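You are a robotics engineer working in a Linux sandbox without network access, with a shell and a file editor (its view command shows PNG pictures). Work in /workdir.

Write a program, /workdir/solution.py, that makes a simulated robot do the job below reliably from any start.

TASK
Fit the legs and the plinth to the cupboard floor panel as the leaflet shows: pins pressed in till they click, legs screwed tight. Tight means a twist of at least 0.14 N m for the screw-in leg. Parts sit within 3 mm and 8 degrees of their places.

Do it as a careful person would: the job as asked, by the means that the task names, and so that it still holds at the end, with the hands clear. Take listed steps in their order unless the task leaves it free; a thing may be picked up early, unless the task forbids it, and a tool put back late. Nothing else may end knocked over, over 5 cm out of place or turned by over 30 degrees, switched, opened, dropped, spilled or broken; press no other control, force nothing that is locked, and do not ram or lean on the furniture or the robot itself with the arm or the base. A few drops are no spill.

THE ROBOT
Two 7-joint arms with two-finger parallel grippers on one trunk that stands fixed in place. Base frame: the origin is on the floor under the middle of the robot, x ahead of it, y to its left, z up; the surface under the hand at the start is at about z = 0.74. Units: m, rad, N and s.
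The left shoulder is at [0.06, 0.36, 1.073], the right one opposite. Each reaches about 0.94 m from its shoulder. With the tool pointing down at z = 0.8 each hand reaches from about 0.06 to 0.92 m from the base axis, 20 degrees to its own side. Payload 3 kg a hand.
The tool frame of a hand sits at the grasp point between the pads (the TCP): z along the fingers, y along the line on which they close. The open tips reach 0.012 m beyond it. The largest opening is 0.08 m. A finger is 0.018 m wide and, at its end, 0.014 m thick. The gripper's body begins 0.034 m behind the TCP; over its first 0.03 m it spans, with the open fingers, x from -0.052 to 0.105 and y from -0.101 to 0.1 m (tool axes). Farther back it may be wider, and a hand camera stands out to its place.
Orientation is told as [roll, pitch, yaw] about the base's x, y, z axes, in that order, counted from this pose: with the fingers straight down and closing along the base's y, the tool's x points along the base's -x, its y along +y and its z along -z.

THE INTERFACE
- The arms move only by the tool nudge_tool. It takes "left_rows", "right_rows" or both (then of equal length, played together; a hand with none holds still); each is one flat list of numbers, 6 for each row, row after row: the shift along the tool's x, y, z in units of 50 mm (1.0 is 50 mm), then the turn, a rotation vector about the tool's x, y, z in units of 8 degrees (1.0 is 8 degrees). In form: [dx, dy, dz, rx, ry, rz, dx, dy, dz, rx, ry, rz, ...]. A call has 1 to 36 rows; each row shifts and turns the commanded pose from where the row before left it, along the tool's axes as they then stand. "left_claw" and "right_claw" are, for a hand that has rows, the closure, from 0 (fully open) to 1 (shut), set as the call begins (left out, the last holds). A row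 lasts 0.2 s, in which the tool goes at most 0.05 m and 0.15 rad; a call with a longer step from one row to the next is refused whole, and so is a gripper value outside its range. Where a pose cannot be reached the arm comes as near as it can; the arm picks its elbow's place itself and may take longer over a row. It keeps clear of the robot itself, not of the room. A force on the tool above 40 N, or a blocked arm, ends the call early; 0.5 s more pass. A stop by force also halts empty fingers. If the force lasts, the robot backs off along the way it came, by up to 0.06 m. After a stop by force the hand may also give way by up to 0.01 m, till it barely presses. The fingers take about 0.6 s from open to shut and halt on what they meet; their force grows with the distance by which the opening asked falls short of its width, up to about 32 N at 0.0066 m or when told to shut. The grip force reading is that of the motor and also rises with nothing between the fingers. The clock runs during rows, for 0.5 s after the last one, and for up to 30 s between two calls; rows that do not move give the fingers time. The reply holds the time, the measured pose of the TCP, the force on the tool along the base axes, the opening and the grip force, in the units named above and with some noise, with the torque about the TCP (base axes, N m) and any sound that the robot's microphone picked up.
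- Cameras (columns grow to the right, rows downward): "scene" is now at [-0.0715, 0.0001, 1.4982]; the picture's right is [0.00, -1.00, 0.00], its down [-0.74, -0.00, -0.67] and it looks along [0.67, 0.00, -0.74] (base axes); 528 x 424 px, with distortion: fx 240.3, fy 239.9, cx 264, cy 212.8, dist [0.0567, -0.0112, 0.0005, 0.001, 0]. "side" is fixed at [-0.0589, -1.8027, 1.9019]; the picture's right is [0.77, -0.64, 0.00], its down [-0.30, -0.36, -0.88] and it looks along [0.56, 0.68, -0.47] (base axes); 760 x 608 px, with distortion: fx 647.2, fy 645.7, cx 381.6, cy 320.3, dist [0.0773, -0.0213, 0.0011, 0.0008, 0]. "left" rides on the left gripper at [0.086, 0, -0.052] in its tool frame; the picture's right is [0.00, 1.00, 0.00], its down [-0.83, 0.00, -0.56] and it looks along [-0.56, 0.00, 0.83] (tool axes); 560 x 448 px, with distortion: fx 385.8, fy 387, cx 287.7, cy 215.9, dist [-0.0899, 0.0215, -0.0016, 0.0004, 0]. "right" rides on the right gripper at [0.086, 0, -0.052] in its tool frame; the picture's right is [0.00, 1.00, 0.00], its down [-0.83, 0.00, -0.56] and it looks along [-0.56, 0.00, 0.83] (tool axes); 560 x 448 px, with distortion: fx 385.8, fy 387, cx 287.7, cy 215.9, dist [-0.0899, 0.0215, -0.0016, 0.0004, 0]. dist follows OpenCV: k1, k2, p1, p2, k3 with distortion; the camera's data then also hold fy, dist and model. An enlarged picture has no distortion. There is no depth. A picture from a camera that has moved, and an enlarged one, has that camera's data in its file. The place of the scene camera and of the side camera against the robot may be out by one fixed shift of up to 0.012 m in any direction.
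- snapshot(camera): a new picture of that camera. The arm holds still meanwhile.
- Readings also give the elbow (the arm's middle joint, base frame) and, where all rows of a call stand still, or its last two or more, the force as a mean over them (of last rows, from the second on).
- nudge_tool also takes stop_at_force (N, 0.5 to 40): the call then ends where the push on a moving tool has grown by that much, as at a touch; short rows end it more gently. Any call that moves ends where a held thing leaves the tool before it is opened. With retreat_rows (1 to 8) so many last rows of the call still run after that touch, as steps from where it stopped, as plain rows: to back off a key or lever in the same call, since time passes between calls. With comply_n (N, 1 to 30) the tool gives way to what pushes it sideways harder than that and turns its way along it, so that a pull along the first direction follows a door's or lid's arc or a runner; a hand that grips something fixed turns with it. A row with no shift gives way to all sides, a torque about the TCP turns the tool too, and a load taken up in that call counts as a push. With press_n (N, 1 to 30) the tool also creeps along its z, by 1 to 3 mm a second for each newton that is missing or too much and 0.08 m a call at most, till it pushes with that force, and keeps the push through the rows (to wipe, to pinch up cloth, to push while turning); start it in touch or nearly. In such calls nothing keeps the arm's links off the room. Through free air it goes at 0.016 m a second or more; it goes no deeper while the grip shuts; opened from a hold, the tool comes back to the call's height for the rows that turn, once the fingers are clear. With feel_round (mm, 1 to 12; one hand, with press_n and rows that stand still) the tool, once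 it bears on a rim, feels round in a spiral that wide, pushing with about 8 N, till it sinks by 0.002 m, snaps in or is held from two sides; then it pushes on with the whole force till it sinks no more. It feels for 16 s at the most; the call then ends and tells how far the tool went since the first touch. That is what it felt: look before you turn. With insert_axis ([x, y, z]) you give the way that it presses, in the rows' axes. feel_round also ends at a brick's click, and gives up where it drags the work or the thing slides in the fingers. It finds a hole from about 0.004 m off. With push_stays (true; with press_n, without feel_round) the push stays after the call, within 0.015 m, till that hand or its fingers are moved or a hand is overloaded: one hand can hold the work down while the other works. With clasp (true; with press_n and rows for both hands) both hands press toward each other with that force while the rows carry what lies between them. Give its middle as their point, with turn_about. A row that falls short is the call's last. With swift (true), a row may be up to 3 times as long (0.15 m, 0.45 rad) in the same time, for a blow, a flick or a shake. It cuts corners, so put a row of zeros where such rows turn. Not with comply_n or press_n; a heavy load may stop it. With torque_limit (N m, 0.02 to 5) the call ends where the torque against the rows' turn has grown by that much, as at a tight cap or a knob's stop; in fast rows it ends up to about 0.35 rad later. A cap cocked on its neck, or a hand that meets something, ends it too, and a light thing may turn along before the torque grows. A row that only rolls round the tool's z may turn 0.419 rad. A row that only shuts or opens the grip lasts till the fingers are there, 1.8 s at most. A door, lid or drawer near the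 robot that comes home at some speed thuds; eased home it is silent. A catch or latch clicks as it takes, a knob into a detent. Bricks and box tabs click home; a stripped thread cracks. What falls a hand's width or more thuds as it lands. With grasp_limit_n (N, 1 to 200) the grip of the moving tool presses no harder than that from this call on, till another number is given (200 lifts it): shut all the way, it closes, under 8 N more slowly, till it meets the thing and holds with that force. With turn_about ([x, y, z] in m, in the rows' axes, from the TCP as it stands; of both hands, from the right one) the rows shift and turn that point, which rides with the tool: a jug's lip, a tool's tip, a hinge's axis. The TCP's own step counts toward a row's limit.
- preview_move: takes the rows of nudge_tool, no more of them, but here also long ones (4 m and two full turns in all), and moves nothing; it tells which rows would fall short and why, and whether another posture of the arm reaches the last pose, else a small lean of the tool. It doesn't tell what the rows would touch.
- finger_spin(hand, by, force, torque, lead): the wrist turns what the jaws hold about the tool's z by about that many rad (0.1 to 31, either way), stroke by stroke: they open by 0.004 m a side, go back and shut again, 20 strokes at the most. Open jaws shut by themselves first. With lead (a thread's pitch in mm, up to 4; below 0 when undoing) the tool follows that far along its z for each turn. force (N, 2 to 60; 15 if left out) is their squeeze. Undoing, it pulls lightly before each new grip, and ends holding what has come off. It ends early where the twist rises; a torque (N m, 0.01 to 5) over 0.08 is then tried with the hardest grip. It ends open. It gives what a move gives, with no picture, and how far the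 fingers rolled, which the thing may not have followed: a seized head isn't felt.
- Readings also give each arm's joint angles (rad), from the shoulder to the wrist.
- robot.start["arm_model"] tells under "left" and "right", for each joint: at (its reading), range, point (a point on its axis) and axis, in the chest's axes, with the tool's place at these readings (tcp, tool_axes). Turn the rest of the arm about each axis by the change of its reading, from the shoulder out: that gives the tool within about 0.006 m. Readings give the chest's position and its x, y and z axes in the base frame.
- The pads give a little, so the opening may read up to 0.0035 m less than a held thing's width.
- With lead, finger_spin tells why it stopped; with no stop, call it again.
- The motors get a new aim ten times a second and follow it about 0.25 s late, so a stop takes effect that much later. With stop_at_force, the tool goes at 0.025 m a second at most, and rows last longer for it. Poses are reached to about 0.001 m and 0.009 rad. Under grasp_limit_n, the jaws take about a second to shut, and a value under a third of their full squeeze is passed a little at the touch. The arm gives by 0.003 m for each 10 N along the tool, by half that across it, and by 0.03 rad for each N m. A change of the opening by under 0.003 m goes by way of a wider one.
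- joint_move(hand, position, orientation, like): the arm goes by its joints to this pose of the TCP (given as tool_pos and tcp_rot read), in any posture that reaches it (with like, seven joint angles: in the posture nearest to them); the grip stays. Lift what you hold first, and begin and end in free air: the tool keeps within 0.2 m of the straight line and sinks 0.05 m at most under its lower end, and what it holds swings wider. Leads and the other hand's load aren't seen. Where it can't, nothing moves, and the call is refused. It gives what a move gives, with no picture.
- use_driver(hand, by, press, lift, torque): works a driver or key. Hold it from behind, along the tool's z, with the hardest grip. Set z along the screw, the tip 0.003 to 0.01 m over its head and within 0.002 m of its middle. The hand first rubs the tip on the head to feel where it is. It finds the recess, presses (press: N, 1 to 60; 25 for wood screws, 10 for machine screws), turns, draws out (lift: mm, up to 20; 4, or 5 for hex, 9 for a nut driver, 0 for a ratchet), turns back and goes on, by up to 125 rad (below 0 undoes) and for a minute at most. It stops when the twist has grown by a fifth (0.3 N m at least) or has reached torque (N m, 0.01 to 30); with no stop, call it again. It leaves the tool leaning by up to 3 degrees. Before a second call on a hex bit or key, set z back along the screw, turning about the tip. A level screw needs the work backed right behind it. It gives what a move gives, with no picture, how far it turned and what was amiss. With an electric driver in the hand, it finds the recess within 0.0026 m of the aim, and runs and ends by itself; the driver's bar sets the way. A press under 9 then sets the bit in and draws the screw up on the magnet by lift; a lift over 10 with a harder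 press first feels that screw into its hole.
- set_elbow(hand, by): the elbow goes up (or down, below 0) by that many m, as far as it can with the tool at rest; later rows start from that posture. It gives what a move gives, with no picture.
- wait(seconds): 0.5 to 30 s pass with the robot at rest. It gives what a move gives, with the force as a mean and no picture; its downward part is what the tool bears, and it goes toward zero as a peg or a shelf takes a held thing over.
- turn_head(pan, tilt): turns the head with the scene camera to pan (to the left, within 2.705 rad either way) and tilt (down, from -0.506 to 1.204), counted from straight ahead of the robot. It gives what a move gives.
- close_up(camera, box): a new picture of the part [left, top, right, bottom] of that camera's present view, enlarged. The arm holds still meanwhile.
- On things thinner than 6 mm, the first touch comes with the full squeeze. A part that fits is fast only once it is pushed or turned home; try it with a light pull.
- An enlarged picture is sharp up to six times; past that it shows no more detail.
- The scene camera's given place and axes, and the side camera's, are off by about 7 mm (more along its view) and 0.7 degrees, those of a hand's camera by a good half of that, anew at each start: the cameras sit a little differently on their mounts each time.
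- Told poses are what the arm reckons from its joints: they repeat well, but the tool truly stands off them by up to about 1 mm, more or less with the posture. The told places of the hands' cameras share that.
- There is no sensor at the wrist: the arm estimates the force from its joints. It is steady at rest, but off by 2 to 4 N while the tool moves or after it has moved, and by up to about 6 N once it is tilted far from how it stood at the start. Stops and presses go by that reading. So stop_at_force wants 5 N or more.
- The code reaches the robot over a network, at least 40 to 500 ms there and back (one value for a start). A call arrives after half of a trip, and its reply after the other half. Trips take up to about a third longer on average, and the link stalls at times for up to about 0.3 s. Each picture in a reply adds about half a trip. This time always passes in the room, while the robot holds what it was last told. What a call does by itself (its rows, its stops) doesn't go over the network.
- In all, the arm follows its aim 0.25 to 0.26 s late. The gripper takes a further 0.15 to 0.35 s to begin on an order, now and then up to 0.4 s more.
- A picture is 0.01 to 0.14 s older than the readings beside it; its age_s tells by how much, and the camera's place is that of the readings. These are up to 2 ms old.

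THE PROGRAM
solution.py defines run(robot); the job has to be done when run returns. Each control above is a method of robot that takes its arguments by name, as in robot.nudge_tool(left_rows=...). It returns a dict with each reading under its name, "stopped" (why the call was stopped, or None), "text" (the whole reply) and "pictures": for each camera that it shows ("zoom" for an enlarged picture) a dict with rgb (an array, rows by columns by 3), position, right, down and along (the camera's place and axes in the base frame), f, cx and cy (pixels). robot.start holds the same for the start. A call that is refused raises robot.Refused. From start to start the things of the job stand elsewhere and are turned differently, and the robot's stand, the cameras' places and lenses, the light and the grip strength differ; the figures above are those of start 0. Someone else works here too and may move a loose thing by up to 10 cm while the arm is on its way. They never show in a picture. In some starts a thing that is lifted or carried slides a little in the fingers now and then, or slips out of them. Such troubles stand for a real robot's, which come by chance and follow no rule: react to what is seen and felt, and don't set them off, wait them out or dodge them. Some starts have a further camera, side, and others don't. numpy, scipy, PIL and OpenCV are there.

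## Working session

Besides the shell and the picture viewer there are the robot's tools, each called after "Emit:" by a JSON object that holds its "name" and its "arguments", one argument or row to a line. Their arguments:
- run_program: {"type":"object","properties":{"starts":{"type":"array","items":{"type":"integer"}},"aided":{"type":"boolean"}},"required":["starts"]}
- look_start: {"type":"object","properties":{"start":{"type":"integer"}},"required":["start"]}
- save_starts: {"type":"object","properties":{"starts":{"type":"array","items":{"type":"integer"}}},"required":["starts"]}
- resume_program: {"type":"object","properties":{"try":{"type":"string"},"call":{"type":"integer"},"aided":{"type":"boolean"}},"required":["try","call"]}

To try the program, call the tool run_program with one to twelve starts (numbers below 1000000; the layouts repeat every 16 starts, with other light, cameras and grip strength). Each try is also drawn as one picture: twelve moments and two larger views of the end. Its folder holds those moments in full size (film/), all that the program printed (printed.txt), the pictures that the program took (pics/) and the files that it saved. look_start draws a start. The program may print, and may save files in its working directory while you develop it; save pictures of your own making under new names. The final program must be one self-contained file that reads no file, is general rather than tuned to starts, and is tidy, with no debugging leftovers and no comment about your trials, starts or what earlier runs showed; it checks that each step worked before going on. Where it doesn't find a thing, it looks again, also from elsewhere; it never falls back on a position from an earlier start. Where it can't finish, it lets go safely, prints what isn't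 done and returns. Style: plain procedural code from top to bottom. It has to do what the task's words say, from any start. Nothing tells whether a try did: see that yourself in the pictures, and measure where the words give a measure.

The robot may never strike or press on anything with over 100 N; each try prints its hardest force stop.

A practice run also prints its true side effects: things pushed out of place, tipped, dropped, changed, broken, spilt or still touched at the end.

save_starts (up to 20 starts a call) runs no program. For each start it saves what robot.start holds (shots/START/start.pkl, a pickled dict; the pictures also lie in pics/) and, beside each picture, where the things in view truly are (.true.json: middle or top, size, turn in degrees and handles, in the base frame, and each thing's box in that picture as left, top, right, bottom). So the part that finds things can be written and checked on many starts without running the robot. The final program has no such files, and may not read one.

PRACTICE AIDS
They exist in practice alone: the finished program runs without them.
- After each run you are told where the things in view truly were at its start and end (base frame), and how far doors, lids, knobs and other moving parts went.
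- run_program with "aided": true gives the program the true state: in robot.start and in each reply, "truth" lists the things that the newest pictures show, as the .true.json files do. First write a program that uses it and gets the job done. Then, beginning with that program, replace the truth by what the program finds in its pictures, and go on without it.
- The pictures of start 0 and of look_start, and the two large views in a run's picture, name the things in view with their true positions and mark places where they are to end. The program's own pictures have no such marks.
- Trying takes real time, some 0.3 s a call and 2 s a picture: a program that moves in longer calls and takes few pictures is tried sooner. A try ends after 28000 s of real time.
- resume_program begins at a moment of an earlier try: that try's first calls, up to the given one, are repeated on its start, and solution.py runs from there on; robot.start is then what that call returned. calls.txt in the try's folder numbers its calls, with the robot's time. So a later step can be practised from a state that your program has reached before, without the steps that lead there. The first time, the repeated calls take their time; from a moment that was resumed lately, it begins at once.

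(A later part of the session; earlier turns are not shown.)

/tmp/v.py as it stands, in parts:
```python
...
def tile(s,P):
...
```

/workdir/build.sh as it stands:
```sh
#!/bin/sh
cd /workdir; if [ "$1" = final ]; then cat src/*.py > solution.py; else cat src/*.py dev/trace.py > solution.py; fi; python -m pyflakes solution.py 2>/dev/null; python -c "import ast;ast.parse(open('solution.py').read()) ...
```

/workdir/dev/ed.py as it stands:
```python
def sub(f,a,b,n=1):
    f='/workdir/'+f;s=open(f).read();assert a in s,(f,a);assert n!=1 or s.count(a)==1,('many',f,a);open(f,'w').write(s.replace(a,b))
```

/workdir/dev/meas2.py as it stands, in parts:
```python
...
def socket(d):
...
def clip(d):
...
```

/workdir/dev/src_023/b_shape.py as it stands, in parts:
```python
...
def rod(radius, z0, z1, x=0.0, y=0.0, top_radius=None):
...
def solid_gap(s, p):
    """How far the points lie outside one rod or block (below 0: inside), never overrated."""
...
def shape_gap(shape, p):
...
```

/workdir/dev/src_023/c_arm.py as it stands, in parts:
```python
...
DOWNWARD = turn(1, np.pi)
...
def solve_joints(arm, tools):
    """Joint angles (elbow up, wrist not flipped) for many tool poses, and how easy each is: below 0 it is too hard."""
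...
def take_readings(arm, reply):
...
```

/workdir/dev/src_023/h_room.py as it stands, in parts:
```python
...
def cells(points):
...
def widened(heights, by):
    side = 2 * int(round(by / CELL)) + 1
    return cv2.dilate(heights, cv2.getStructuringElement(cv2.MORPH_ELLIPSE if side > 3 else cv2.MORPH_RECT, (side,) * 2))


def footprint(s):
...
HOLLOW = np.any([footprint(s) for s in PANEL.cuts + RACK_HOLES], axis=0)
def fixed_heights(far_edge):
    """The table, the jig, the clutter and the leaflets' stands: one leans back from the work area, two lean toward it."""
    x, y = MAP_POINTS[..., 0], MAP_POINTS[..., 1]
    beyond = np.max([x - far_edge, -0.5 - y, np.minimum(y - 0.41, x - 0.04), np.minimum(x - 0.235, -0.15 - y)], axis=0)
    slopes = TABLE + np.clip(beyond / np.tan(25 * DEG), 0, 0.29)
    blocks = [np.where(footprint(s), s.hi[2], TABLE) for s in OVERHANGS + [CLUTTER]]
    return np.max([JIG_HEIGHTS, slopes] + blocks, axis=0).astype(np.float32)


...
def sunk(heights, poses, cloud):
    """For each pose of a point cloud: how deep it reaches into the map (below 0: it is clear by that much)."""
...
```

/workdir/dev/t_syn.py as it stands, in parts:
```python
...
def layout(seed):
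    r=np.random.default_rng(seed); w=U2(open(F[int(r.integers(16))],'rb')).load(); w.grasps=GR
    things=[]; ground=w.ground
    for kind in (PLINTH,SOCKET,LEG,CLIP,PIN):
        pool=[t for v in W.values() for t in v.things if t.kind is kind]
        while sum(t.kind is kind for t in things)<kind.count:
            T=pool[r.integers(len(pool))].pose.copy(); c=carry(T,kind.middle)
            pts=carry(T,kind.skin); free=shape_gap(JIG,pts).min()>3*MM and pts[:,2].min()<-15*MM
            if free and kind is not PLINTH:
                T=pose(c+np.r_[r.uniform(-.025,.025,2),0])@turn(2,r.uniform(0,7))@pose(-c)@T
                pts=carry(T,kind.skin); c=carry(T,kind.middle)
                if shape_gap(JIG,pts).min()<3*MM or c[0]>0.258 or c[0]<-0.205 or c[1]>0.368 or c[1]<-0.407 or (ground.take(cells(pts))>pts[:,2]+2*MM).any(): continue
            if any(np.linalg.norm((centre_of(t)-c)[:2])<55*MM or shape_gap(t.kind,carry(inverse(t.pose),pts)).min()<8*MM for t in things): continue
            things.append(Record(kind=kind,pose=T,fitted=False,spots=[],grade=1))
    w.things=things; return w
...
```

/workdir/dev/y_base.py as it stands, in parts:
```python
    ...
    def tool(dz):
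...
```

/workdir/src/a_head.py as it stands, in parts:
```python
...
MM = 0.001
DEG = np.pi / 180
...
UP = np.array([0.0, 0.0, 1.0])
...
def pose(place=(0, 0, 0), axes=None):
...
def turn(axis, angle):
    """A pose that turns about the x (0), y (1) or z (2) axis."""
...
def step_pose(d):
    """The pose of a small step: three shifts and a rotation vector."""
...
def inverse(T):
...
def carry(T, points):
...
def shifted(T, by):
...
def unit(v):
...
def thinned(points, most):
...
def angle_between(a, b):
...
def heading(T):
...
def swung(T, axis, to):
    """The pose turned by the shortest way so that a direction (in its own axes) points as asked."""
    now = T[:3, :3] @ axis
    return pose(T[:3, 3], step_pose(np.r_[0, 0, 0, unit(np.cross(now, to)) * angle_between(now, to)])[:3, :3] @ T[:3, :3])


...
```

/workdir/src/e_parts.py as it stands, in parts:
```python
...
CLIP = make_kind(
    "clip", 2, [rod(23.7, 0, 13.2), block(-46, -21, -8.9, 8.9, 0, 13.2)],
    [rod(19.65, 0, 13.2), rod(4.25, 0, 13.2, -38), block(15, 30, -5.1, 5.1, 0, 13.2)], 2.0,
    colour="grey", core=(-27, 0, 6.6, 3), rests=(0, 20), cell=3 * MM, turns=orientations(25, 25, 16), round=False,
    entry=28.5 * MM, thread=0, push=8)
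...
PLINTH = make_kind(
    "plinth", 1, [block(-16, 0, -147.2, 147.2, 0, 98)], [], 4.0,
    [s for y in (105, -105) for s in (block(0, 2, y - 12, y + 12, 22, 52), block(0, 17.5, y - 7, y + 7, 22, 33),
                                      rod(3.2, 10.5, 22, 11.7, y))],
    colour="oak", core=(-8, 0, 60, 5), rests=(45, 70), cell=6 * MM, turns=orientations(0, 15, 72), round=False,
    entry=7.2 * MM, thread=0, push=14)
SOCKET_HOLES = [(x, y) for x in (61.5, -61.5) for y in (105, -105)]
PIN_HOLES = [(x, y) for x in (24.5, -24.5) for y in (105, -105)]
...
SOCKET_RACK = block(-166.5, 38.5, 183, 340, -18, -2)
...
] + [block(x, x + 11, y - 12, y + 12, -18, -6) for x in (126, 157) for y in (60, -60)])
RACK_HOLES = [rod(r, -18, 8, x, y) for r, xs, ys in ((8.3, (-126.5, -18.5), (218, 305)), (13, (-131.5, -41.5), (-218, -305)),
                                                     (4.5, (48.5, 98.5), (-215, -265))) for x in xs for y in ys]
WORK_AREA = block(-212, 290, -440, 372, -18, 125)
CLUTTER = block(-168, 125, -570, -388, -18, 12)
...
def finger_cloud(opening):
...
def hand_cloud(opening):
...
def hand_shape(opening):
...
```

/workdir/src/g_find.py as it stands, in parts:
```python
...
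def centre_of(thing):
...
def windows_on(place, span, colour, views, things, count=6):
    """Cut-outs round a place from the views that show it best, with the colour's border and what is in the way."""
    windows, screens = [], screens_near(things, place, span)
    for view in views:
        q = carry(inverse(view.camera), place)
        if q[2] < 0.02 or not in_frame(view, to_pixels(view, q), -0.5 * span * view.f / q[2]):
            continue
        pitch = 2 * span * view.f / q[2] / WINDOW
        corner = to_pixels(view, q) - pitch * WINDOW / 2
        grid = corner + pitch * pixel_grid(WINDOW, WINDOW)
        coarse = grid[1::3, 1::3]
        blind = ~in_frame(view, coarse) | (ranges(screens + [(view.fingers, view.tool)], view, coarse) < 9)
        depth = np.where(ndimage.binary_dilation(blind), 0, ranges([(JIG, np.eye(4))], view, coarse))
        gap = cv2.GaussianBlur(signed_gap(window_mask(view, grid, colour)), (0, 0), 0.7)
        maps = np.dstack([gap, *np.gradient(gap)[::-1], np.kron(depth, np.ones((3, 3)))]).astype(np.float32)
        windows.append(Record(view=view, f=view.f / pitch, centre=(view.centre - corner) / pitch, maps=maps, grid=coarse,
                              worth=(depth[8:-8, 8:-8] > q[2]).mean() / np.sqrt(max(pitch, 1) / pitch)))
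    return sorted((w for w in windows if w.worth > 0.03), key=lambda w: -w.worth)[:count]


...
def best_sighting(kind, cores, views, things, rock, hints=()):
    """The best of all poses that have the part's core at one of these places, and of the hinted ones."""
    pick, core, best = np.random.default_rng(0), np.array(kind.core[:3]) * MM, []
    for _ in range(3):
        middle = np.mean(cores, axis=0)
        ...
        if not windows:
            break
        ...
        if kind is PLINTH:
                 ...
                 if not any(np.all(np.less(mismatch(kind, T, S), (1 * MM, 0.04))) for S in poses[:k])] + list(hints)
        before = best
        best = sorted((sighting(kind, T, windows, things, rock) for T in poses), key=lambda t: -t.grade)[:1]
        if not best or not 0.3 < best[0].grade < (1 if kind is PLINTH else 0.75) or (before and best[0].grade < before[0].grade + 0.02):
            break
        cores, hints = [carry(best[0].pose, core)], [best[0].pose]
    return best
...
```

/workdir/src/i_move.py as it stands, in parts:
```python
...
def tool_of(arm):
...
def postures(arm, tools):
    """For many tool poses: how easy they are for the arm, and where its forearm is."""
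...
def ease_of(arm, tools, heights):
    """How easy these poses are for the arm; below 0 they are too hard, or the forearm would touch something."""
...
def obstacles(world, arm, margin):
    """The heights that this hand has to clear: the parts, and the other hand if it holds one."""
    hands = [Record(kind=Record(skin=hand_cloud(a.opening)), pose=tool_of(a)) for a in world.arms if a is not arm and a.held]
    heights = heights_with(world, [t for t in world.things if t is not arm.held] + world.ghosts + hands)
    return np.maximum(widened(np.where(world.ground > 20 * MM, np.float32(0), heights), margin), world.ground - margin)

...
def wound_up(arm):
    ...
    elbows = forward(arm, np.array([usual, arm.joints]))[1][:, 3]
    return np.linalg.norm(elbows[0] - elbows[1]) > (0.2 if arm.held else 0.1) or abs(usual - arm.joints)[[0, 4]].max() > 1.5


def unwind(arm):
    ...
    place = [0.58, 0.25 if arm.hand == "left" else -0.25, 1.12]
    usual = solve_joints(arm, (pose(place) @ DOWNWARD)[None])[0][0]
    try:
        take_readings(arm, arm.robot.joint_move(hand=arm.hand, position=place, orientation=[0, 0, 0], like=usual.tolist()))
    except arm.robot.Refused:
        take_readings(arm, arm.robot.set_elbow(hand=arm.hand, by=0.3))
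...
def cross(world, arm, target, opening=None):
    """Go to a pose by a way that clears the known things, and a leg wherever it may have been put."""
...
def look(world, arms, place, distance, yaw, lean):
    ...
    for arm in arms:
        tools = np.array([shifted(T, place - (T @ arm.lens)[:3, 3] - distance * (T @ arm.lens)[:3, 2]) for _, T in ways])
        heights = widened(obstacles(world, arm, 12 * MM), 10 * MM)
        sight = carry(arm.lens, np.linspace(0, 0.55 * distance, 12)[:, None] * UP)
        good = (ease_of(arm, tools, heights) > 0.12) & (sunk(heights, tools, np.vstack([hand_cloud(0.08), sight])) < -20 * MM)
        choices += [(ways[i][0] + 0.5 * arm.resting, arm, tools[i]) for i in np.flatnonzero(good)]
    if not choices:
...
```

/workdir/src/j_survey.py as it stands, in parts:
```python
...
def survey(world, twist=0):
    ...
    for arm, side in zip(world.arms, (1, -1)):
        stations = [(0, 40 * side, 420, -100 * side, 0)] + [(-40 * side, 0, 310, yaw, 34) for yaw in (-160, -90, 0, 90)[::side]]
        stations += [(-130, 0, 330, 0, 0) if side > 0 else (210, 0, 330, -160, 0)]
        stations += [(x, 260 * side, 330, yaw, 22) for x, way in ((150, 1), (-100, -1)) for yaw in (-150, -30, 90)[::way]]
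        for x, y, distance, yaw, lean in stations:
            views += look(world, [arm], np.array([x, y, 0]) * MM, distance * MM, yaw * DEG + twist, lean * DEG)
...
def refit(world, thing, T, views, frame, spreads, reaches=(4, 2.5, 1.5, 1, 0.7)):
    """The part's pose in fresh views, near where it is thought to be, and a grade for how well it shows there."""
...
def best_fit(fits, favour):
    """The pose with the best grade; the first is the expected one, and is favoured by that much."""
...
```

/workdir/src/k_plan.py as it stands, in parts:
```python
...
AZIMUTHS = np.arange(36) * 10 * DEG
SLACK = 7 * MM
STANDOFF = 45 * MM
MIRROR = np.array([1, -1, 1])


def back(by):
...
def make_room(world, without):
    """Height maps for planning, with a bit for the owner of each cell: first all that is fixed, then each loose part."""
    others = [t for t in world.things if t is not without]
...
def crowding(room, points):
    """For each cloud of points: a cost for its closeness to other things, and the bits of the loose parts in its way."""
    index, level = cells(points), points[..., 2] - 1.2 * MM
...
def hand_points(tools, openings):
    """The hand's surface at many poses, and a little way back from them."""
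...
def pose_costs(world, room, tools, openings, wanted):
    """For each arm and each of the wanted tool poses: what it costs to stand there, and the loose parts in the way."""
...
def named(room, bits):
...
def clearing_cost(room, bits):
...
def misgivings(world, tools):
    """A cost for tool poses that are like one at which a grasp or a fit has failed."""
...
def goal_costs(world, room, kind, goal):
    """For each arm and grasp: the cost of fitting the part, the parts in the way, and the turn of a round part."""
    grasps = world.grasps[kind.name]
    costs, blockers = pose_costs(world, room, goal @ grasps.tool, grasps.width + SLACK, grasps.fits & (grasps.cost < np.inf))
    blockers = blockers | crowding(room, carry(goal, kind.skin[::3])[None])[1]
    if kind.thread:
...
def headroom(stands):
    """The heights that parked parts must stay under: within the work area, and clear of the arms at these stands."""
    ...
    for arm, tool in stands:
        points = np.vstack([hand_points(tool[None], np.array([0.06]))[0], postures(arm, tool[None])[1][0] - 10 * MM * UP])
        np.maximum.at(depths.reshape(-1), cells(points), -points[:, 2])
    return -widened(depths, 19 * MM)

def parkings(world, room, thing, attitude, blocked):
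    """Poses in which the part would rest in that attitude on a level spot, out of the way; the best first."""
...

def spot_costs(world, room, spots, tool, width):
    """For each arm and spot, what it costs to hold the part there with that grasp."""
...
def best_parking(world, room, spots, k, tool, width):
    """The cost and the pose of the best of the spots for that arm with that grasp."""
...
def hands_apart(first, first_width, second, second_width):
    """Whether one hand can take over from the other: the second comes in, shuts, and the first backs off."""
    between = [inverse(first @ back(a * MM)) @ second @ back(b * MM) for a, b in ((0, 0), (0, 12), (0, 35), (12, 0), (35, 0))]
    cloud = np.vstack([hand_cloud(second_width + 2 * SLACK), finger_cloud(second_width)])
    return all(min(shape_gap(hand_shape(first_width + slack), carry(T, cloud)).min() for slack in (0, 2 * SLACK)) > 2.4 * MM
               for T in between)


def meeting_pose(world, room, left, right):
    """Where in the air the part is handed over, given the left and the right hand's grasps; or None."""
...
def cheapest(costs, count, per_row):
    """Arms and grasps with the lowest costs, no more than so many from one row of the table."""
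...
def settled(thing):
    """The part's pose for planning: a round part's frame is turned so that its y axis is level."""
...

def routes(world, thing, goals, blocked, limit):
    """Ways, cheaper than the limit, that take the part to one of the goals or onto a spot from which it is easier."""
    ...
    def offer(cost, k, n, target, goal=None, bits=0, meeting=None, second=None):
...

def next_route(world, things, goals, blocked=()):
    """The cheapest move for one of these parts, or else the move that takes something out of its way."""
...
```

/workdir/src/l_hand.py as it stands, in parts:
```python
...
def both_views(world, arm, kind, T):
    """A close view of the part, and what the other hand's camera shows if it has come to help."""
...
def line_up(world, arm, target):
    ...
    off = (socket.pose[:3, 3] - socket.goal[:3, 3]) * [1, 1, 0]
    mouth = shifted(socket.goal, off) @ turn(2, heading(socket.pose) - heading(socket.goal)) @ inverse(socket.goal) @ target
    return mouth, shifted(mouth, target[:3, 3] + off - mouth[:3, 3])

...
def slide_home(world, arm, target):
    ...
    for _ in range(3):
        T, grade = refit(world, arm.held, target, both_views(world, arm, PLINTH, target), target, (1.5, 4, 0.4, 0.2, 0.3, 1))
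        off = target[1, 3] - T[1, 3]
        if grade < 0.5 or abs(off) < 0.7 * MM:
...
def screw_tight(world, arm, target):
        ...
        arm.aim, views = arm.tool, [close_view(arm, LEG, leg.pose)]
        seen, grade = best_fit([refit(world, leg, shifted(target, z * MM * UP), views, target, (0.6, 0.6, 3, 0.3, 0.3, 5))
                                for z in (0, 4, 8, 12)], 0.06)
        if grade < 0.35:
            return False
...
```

```bash
cd /workdir/dev; export OMP_NUM_THREADS=1 OPENBLAS_NUM_THREADS=1; rm -rf src_027; cp -r ../src src_027; python - <<'E'
from ed import sub
sub('src/a_head.py','''    return pose(T[:3, 3], step_pose(np.r_[0, 0, 0, unit(np.cross(now, to)) * angle_between(now, to)])[:3, :3] @ T[:3, :3])
''','''    swing = step_pose(np.r_[0, 0, 0, unit(np.cross(now, to)) * angle_between(now, to)])
    return pose(T[:3, 3], (swing @ T)[:3, :3])
''')
sub('src/e_parts.py','''RACK_HOLES = [rod(r, -18, 8, x, y) for r, xs, ys in ((8.3, (-126.5, -18.5), (218, 305)), (13, (-131.5, -41.5), (-218, -305)),
                                                     (4.5, (48.5, 98.5), (-215, -265))) for x in xs for y in ys]
''','''RACK_HOLES = ([rod(8.3, -18, 8, x, y) for x in (-126.5, -18.5) for y in (218, 305)]
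              + [rod(13, -18, 8, x, y) for x in (-131.5, -41.5) for y in (-218, -305)]
              + [rod(4.5, -18, 8, x, y) for x in (48.5, 98.5) for y in (-215, -265)])
''')
sub('src/g_find.py','''        windows.append(Record(view=view, f=view.f / pitch, centre=(view.centre - corner) / pitch, maps=maps, grid=coarse,
                              worth=(depth[8:-8, 8:-8] > q[2]).mean() / np.sqrt(max(pitch, 1) / pitch)))
''','''        worth = (depth[8:-8, 8:-8] > q[2]).mean() / np.sqrt(max(pitch, 1) / pitch)
        windows.append(Record(view=view, f=view.f / pitch, centre=(view.centre - corner) / pitch,
                              maps=maps, grid=coarse, worth=worth))
''')
sub('src/g_find.py','''        before = best
''','''        floor = best[0].grade + 0.02 if best else 0.3
''')
sub('src/g_find.py','''        if not best or not 0.3 < best[0].grade < (1 if kind is PLINTH else 0.75) or (before and best[0].grade < before[0].grade + 0.02):
''','''        if not best or not floor < best[0].grade < (1 if kind is PLINTH else 0.75):
''')
sub('src/h_room.py','''    return cv2.dilate(heights, cv2.getStructuringElement(cv2.MORPH_ELLIPSE if side > 3 else cv2.MORPH_RECT, (side,) * 2))
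''','''    brush = cv2.getStructuringElement(cv2.MORPH_ELLIPSE if side > 3 else cv2.MORPH_RECT, (side, side))
    return cv2.dilate(heights, brush)
''')
sub('src/h_room.py','''"""The table, the jig, the clutter and the leaflets' stands: one leans back from the work area, two lean toward it."""''',
 '''"""The table, the jig, the clutter and the leaflets' stands: one leans away from the parts, two toward them."""''')
sub('src/i_move.py','''    hands = [Record(kind=Record(skin=hand_cloud(a.opening)), pose=tool_of(a)) for a in world.arms if a is not arm and a.held]
''','''    hands = [Record(kind=Record(skin=hand_cloud(a.opening)), pose=tool_of(a))
             for a in world.arms if a is not arm and a.held]
''')
sub('src/i_move.py','''    return np.linalg.norm(elbows[0] - elbows[1]) > (0.2 if arm.held else 0.1) or abs(usual - arm.joints)[[0, 4]].max() > 1.5
''','''    flipped = abs(usual - arm.joints)[[0, 4]].max() > 1.5
    return flipped or np.linalg.norm(elbows[0] - elbows[1]) > (0.2 if arm.held else 0.1)
''')
sub('src/i_move.py','''    usual = solve_joints(arm, (pose(place) @ DOWNWARD)[None])[0][0]
    try:
        take_readings(arm, arm.robot.joint_move(hand=arm.hand, position=place, orientation=[0, 0, 0], like=usual.tolist()))
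''','''    usual = solve_joints(arm, (pose(place) @ DOWNWARD)[None])[0][0].tolist()
    try:
        take_readings(arm, arm.robot.joint_move(hand=arm.hand, position=place, orientation=[0, 0, 0], like=usual))
''')
sub('src/i_move.py','''        tools = np.array([shifted(T, place - (T @ arm.lens)[:3, 3] - distance * (T @ arm.lens)[:3, 2]) for _, T in ways])
''','''        tools = np.array([shifted(T, place - carry(T @ arm.lens, distance * UP)) for _, T in ways])
''')
sub('src/i_move.py','''        good = (ease_of(arm, tools, heights) > 0.12) & (sunk(heights, tools, np.vstack([hand_cloud(0.08), sight])) < -20 * MM)
''','''        clear = sunk(heights, tools, np.vstack([hand_cloud(0.08), sight])) < -20 * MM
        good = clear & (ease_of(arm, tools, heights) > 0.12)
''')
sub('src/j_survey.py','''        stations = [(0, 40 * side, 420, -100 * side, 0)] + [(-40 * side, 0, 310, yaw, 34) for yaw in (-160, -90, 0, 90)[::side]]
''','''        stations = [(0, 40 * side, 420, -100 * side, 0)]
        stations += [(-40 * side, 0, 310, yaw, 34) for yaw in (-160, -90, 0, 90)[::side]]
''')
sub('src/j_survey.py','''        stations += [(x, 260 * side, 330, yaw, 22) for x, way in ((150, 1), (-100, -1)) for yaw in (-150, -30, 90)[::way]]
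''','''        stations += [(150, 260 * side, 330, yaw, 22) for yaw in (-150, -30, 90)]
        stations += [(-100, 260 * side, 330, yaw, 22) for yaw in (90, -30, -150)]
''')
sub('src/k_plan.py','"""Height maps for planning, with a bit for the owner of each cell: first all that is fixed, then each loose part."""','"""Height maps for planning, with a bit for each cell\'s owner: first all that is fixed, then each loose part."""')
sub('src/k_plan.py','"""For each cloud of points: a cost for its closeness to other things, and the bits of the loose parts in its way."""','"""For each cloud of points: a cost for its closeness to things, and the bits of the loose parts in its way."""')
sub('src/k_plan.py','''    costs, blockers = pose_costs(world, room, goal @ grasps.tool, grasps.width + SLACK, grasps.fits & (grasps.cost < np.inf))
''','''    usable = grasps.fits & (grasps.cost < np.inf)
    costs, blockers = pose_costs(world, room, goal @ grasps.tool, grasps.width + SLACK, usable)
''')
sub('src/k_plan.py','''        points = np.vstack([hand_points(tool[None], np.array([0.06]))[0], postures(arm, tool[None])[1][0] - 10 * MM * UP])
''','''        forearm = postures(arm, tool[None])[1][0]
        points = np.vstack([hand_points(tool[None], np.array([0.06]))[0], forearm - 10 * MM * UP])
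''')
s=open('/workdir/src/k_plan.py').read()
a=s.index('def parkings(');b=s.index('def spot_costs(')
s=s[:a]+'''def free_spots(world, room, kind, attitude):
    """Poses on a grid from which the part, taken about its middle in that attitude, would rest on something level."""
    level = np.where(HOLLOW | footprint(CLUTTER), np.float32(-1), world.ground)
    skin = carry(attitude, kind.skin - kind.middle * [1, 1, 0])
    foot = skin[(skin[:, 2] < skin[:, 2].min() + 1 * MM) & (np.linalg.norm(skin[:, :2], axis=1) < 70 * MM)]
    spots = np.stack(np.meshgrid(np.arange(-160, 250, 20), np.arange(-340, 330, 20), 0), -1).reshape(-1, 3) * MM
    spots[:, 2] = level.take(cells(spots)) - skin[:, 2].min()
    poses = np.tile([turn(2, yaw) for yaw in AZIMUTHS[::3]], (len(spots), 1, 1))
    poses[:, :3, 3] = spots.repeat(12, axis=0)
    poses = poses[(poses[:, 2, 3] > -0.1) & (sunk(widened(-level, 8 * MM), poses * FLIP, thinned(foot, 30)) < 1.5 * MM)]
    return poses[sunk(widened(room.heights, 8 * MM), poses, thinned(skin, 150)) < 0.5 * MM]


def intrusion(clouds, place):
    """From 0 to 1: how far each cloud reaches into the room that a hand needs at a place; more, for a tall part."""
    berth = np.where(clouds[..., 2].max(axis=1) > 48 * MM, 115 * MM, 50 * MM)
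    return np.maximum(1 - np.linalg.norm(clouds[..., :2] - place[:2], axis=2).min(axis=1) / berth, 0)


def parkings(world, room, thing, attitude, blocked):
    """Poses in which the part would rest in that attitude, out of the way of the blocked routes; the best first."""
    kind, poses = thing.kind, free_spots(world, room, thing.kind, attitude)
    centred = attitude @ pose(-kind.middle * [1, 1, 0])
    edges = carry(centred, thinned(kind.edges, 150))
    poses = poses[sunk(-headroom([route.stands[0] for route in blocked]), poses * FLIP, edges) < 0]
    places = poses[:, :3, 3]
    clouds = carry(centred, thinned(kind.skin, 150)[::4]) @ poses[:, :3, :3].transpose(0, 2, 1) + places[:, None]
    needed = [np.array(at) * MM for at in SOCKET_HOLES + PIN_HOLES] + [centre_of(route.thing) for route in blocked]
    cost = 2 * np.linalg.norm(places - centre_of(thing), axis=1) + 30 * sum(intrusion(clouds, p) for p in needed)
    cost += 15 * (sunk(-headroom([route.stands[1] for route in blocked]), poses * FLIP, edges) > 0)
    cost += 2 * (kind is not PLINTH) * (solid_gap(SOCKET_RACK, places * [1, 1, 0] - 10 * MM * UP) < 0)
    cost += 20 * np.maximum(carry(world.arms[0].bench, places)[:, 0] - 0.73, 0)
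    for other in map(centre_of, room.loose):
        cost += 4 * intrusion(clouds, other) + 2 * (np.linalg.norm(places[:, :2] - other[:2], axis=1) < 80 * MM)
    for tried in thing.spots if blocked else []:
        cost += 30 * (np.linalg.norm(places[:, :2] - tried[:2], axis=1) < 30 * MM)
    order = np.argsort(cost)
    best = np.r_[order[:240], order[240:1800:7]]
    return Record(poses=pose(0.8 * MM * UP) @ poses[best] @ centred, cost=cost[best])


'''+s[b:]
a=s.index('def routes(');b=s.index('def next_route(')
s=s[:a]+'''def offer(plan, cost, k, n, target, goal=None, bits=0, meeting=None, second=None):
    """Note a route: arm k takes the part with grasp n and brings it to the target, or passes it to a second grasp."""
    if cost < np.inf:
        j, m = (k, n) if second is None else (1 - k, second)
        arms, grasps = plan.world.arms, plan.grasps
        plan.found.append(Record(cost=cost, thing=plan.thing, start=plan.start, arm=arms[k], grasp=n, target=target,
                                 goal=goal, meeting=meeting, second=second,
                                 stands=[(arms[k], plan.start @ grasps.approach[n]), (arms[j], target @ grasps.tool[m])],
                                 blockers=named(plan.room, plan.in_way[k, n] | bits)))
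        plan.limit = min(plan.limit, cost)


def offer_standing(plan, spots):
    """Routes onto a spot where the part stands, and can be taken again in a way that suits a goal."""
    world, room, grasps, picks = plan.world, plan.room, plan.grasps, plan.picks
    if plan.ends:
        fitting = grasps.cost + np.min([end.cost for end in plan.ends], axis=0)
        onward = [spot_costs(world, room, spots, grasps.tool[m], grasps.width[m])[k] + fitting[k, m]
                  for k in (0, 1) for m in np.argsort(fitting[k], kind="stable")[:36:12]]
        spots.cost += np.clip(np.min(onward, axis=0) - fitting.min(), 0, 9) if fitting.min() < np.inf else np.inf
    steep = -grasps.tool[:, 2, 2] > np.cos(62 * DEG)
    for k, n in cheapest(np.where(steep, picks + grasps.tool[:, 2, 2], np.inf), 6, 1):
        if picks[k, n] + 3 + plan.again < plan.limit:
            cost, spot = best_parking(world, room, spots, k, grasps.tool[n], grasps.width[n])
            offer(plan, picks[k, n] + 3 + plan.again + cost, k, n, spot)


def offer_passing(plan, spots):
    """Routes by way of the other hand, to a goal or else onto one of the spots."""
    world, room, grasps, picks = plan.world, plan.room, plan.grasps, plan.picks
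    for k, n in cheapest(np.where(grasps.passes, picks, np.inf), 6, 2):
        if picks[k, n] + 4 + plan.rest_of_way >= plan.limit:
            continue
        fitting = np.min([end.cost[1 - k] for end in plan.ends] or [np.where(grasps.fits, 0, np.inf)], axis=0)
        m = next((m for _, m in cheapest((grasps.cost + fitting)[None], 110, 36)[::2]
                  if hands_apart(grasps.tool[n], grasps.width[n], grasps.tool[m], grasps.width[m])), None)
        meeting = None if m is None else meeting_pose(world, room, *grasps.tool[[m, n] if k else [n, m]])
        if meeting is None:
            continue
        passed = picks[k, n] + 4 + grasps.cost[m]
        if plan.ends:
            end = min(plan.ends, key=lambda e: e.cost[1 - k, m])
            offer(plan, passed + end.cost[1 - k, m], k, n, end.goal @ turn(2, end.turn[1 - k, m]),
                  end.goal, end.blockers[1 - k, m], meeting, m)
        else:
            cost, spot = best_parking(world, room, spots, 1 - k, grasps.tool[m], grasps.width[m])
            offer(plan, passed + cost, k, n, spot, None, 0, meeting, m)


def offer_lying(plan, spots):
    """Routes onto a spot where the part lies as before, with room for a grasp from which it can be passed."""
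    world, room, grasps, picks = plan.world, plan.room, plan.grasps, plan.picks
    m = np.where(grasps.passes, grasps.cost + 5 * (plan.start @ grasps.tool)[:, 2, 2], np.inf).argmin()
    onward = spot_costs(world, room, spots, grasps.tool[m] @ back(2 * MM), grasps.width[m])
    spots.cost += np.minimum(onward.min(axis=0), 9)
    for k, n in cheapest(picks, 4, 1):
        cost, spot = best_parking(world, room, spots, k, grasps.tool[n], grasps.width[n])
        offer(plan, picks[k, n] + 9 + plan.again + cost, k, n, spot)


def routes(world, thing, goals, blocked, limit):
    """Ways, cheaper than the limit, that take the part to one of the goals or onto a spot from which it is easier."""
    kind, grasps, room, start = thing.kind, world.grasps[thing.kind.name], make_room(world, thing), settled(thing)
    picks, in_way = pose_costs(world, room, start @ grasps.approach, grasps.opening, grasps.cost < np.inf)
    picks = picks + grasps.cost + clearing_cost(room, in_way) + misgivings(world, start @ grasps.approach)
    ends = [goal_costs(world, room, kind, goal) for goal in goals]
    rest_of_way = min([end.cost.min() for end in ends], default=0)
    plan = Record(world=world, thing=thing, grasps=grasps, room=room, start=start, picks=picks, in_way=in_way, ends=ends,
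                  rest_of_way=rest_of_way, again=4 * len(thing.spots) + rest_of_way, limit=limit, found=[])
    for end in ends:
        for k, n in cheapest(picks + end.cost, 1, 1):
            target = end.goal @ turn(2, end.turn[k, n])
            offer(plan, picks[k, n] + end.cost[k, n], k, n, target, end.goal, end.blockers[k, n])
    if picks.min() + 3 + rest_of_way < plan.limit:
        standing = parkings(world, room, thing, np.eye(4), blocked)
        offer_standing(plan, standing)
        if start[2, 2] < 0.7 and kind not in (CLIP, PLINTH):
            offer_passing(plan, standing)
            if picks.min() + 9 + plan.again < plan.limit:
                offer_lying(plan, parkings(world, room, thing, pose(axes=start[:3, :3]), blocked))
    return plan.found


'''+s[b:]
open('/workdir/src/k_plan.py','w').write(s)
sub('src/k_plan.py','MIRROR = np.array([1, -1, 1])\n','MIRROR = np.array([1, -1, 1])\nFLIP = np.array([[1], [1], [-1], [1]])\n')
sub('src/k_plan.py','''    between = [inverse(first @ back(a * MM)) @ second @ back(b * MM) for a, b in ((0, 0), (0, 12), (0, 35), (12, 0), (35, 0))]
    cloud = np.vstack([hand_cloud(second_width + 2 * SLACK), finger_cloud(second_width)])
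    return all(min(shape_gap(hand_shape(first_width + slack), carry(T, cloud)).min() for slack in (0, 2 * SLACK)) > 2.4 * MM
               for T in between)
''','''    between = [inverse(first @ back(a * MM)) @ second @ back(b * MM)
               for a, b in ((0, 0), (0, 12), (0, 35), (12, 0), (35, 0))]
    cloud = np.vstack([hand_cloud(second_width + 2 * SLACK), finger_cloud(second_width)])
    return all(shape_gap(hand_shape(first_width + slack), carry(T, cloud)).min() > 2.4 * MM
               for T in between for slack in (0, 2 * SLACK))
''')
sub('src/l_hand.py','''    mouth = shifted(socket.goal, off) @ turn(2, heading(socket.pose) - heading(socket.goal)) @ inverse(socket.goal) @ target
''','''    twist = heading(socket.pose) - heading(socket.goal)
    mouth = shifted(socket.goal, off) @ turn(2, twist) @ inverse(socket.goal) @ target
''')
sub('src/l_hand.py','''        T, grade = refit(world, arm.held, target, both_views(world, arm, PLINTH, target), target, (1.5, 4, 0.4, 0.2, 0.3, 1))
''','''        views = both_views(world, arm, PLINTH, target)
        T, grade = refit(world, arm.held, target, views, target, (1.5, 4, 0.4, 0.2, 0.3, 1))
''')
sub('src/l_hand.py','''        seen, grade = best_fit([refit(world, leg, shifted(target, z * MM * UP), views, target, (0.6, 0.6, 3, 0.3, 0.3, 5))
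                                for z in (0, 4, 8, 12)], 0.06)
''','''        starts = [shifted(target, z * MM * UP) for z in (0, 4, 8, 12)]
        seen, grade = best_fit([refit(world, leg, T, views, target, (0.6, 0.6, 3, 0.3, 0.3, 5)) for T in starts], 0.06)
''')
E
cd ..; awk 'length > 120 {print FILENAME":"FNR": "$0}' src/*.py; cd dev;  (timeout 560 python t_syn.py 3 4 > w/syn_a.txt 2>&1 ; timeout 560 python t_syn.py 10 11 >> w/syn_a.txt 2>&1;  timeout 560 python t_syn.py 13 14 >> w/syn_a.txt 2>&1 ) & timeout 560 python t_syn.py 19 22 > w/syn_b.txt 2>&1; wait; cat w/syn_a.txt w/syn_b.txt;  python t_next.py 027_start44/dbg/state289 5
```

```text
src/k_plan.py:263:                                  stands=[(arms[k], plan.start @ grasps.approach[n]), (arms[j], target @ grasps.tool[m])],
src/k_plan.py:323:     plan = Record(world=world, thing=thing, grasps=grasps, room=room, start=start, picks=picks, in_way=in_way, ends=ends,
3 ok 21 b(692,29) 47s 
10 STUCK pin 10 b(692,29) 38s pin(175,-210 t1)R c9>(40,-240) leg(96,-317 t0)R c3>(20,-320) pin(196,-300 t1)R c6 | (219.8,34.7,-1.5 t0.5 y-31.0)
13 ok 21 b(592,30) 45s 
19 ok 17 b(642,130) 49s 
20 ok 20 b(592,30) 55s 
21 ok 20 b(591,-70) 48s 
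pin (-161.1,-140.6,-10.9 t89.8 y137.3) right c5.8 tool (-169.3,-133.2,-4.4 t0.2 y138.0) HAND  -> (-24.5,105.0,4.7 t0.0 y20.0)
clip (86.0,227.4,-17.3 t0.2 y177.4) left c0.8 tool (86.0,227.4,-3.2 t0.0 y137.4)   -> (-61.5,-105.0,5.5 t0.0 y0.0)
   blocked clip (247.0,197.0,-17.3 t0.1 y-28.1) -> (-61.5,105.0,5.5 t0.0 y0.0) c12.9 left ['(211.8,215.8,-1.5 t23.0 y151.9)', '(-101.4,105.0,21.3 t23.0 y180.0)'] [('plinth', '(155.0,-0.1,-18.0 t0.3 y0.0)')]
plinth (155.0,-0.1,-18.0 t0.3 y0.0) left c36.0 tool (134.5,-0.1,71.2 t21.5 y-92.9)  PARK -> (-160.8,-20.0,-17.2 t0.0 y0.0)
clip (247.0,197.0,-17.3 t0.1 y-28.1) left c7.9 tool (211.8,215.8,-1.5 t23.0 y151.9)  PARK -> (51.7,20.0,0.8 t0.0 y0.0)
clip (51.7,20.0,0.8 t0.0 y0.0) left c0.5 tool (51.7,20.0,14.9 t0.0 y40.0)   -> (-61.5,105.0,5.5 t0.0 y0.0)
```

```bash
cd /workdir/dev; export OMP_NUM_THREADS=1 OPENBLAS_NUM_THREADS=1; python - <<'E'
from ed import sub
sub('src/k_plan.py','''        arms, grasps = plan.world.arms, plan.grasps
''','''        arms, grasps = plan.world.arms, plan.grasps
        stands = (arms[k], plan.start @ grasps.approach[n]), (arms[j], target @ grasps.tool[m])
''')
sub('src/k_plan.py','''                                 goal=goal, meeting=meeting, second=second,
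                                 stands=[(arms[k], plan.start @ grasps.approach[n]), (arms[j], target @ grasps.tool[m])],
''','''                                 goal=goal, meeting=meeting, second=second, stands=stands,
''')
sub('src/k_plan.py','''    plan = Record(world=world, thing=thing, grasps=grasps, room=room, start=start, picks=picks, in_way=in_way, ends=ends,
                  rest_of_way=''','''    plan = Record(world=world, thing=thing, grasps=grasps, room=room, start=start, picks=picks, in_way=in_way,
                  ends=ends, rest_of_way=''')
E
cd ..; awk 'length > 120 {print FILENAME":"FNR": "$0}' src/*.py; cd dev; python t_next.py ../dev/w/syn10 2; python t_far.py ../dev/w/syn10 pin;  python t_far.py ../dev/w/syn22 plinth
```

```text
STUCK
bench (692.0,29.9,758.6 t0.0 y0.0)
plinth (154.7,-0.4,-17.9 t0.3 y0.0); leg (-157.7,-83.3,4.0 t0.5 y93.5); leg (-131.5,-217.8,8.7 t0.4 y68.3); leg (20.0,-320.0,4.3 t0.0 y0.0); leg (-171.6,-11.5,4.1 t0.8 y57.0); clip (229.4,291.2,-16.9 t0.9 y-49.8); clip (202.9,219.7,-17.1 t0.3 y152.9); pin (219.8,34.7,-1.5 t0.5 y-31.0); 
left lean 45 az -20 head -20 w14 ease -0.13 clear 24 1.0 ['plinth'] 0.0 [] [ 0.32  1.55  0.03  0.59 -0.02  0.21 -3.16]
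bench (692.0,29.9,758.6 t0.0 y0.0)
plinth (219.7,21.6,-17.7 t0.2 y-170.4); 
```

```bash
cd /workdir; ./build.sh; cd dev; python - <<'E'
from ed import sub
sub('dev/t_syn.py','''            if any(np.linalg.norm((centre_of(t)-c)''','''            b=carry(w.arms[0].bench,c)
            if np.hypot(b[0]-0.06,abs(b[1])-0.36)>0.888: continue
            if any(np.linalg.norm((centre_of(t)-c)''')
E
export OMP_NUM_THREADS=1 OPENBLAS_NUM_THREADS=1; nohup nice -n 19 python t_syn.py 100 160 > w/syn_c.txt 2>&1 &
echo started
```

```text
2176 solution.py
started
```

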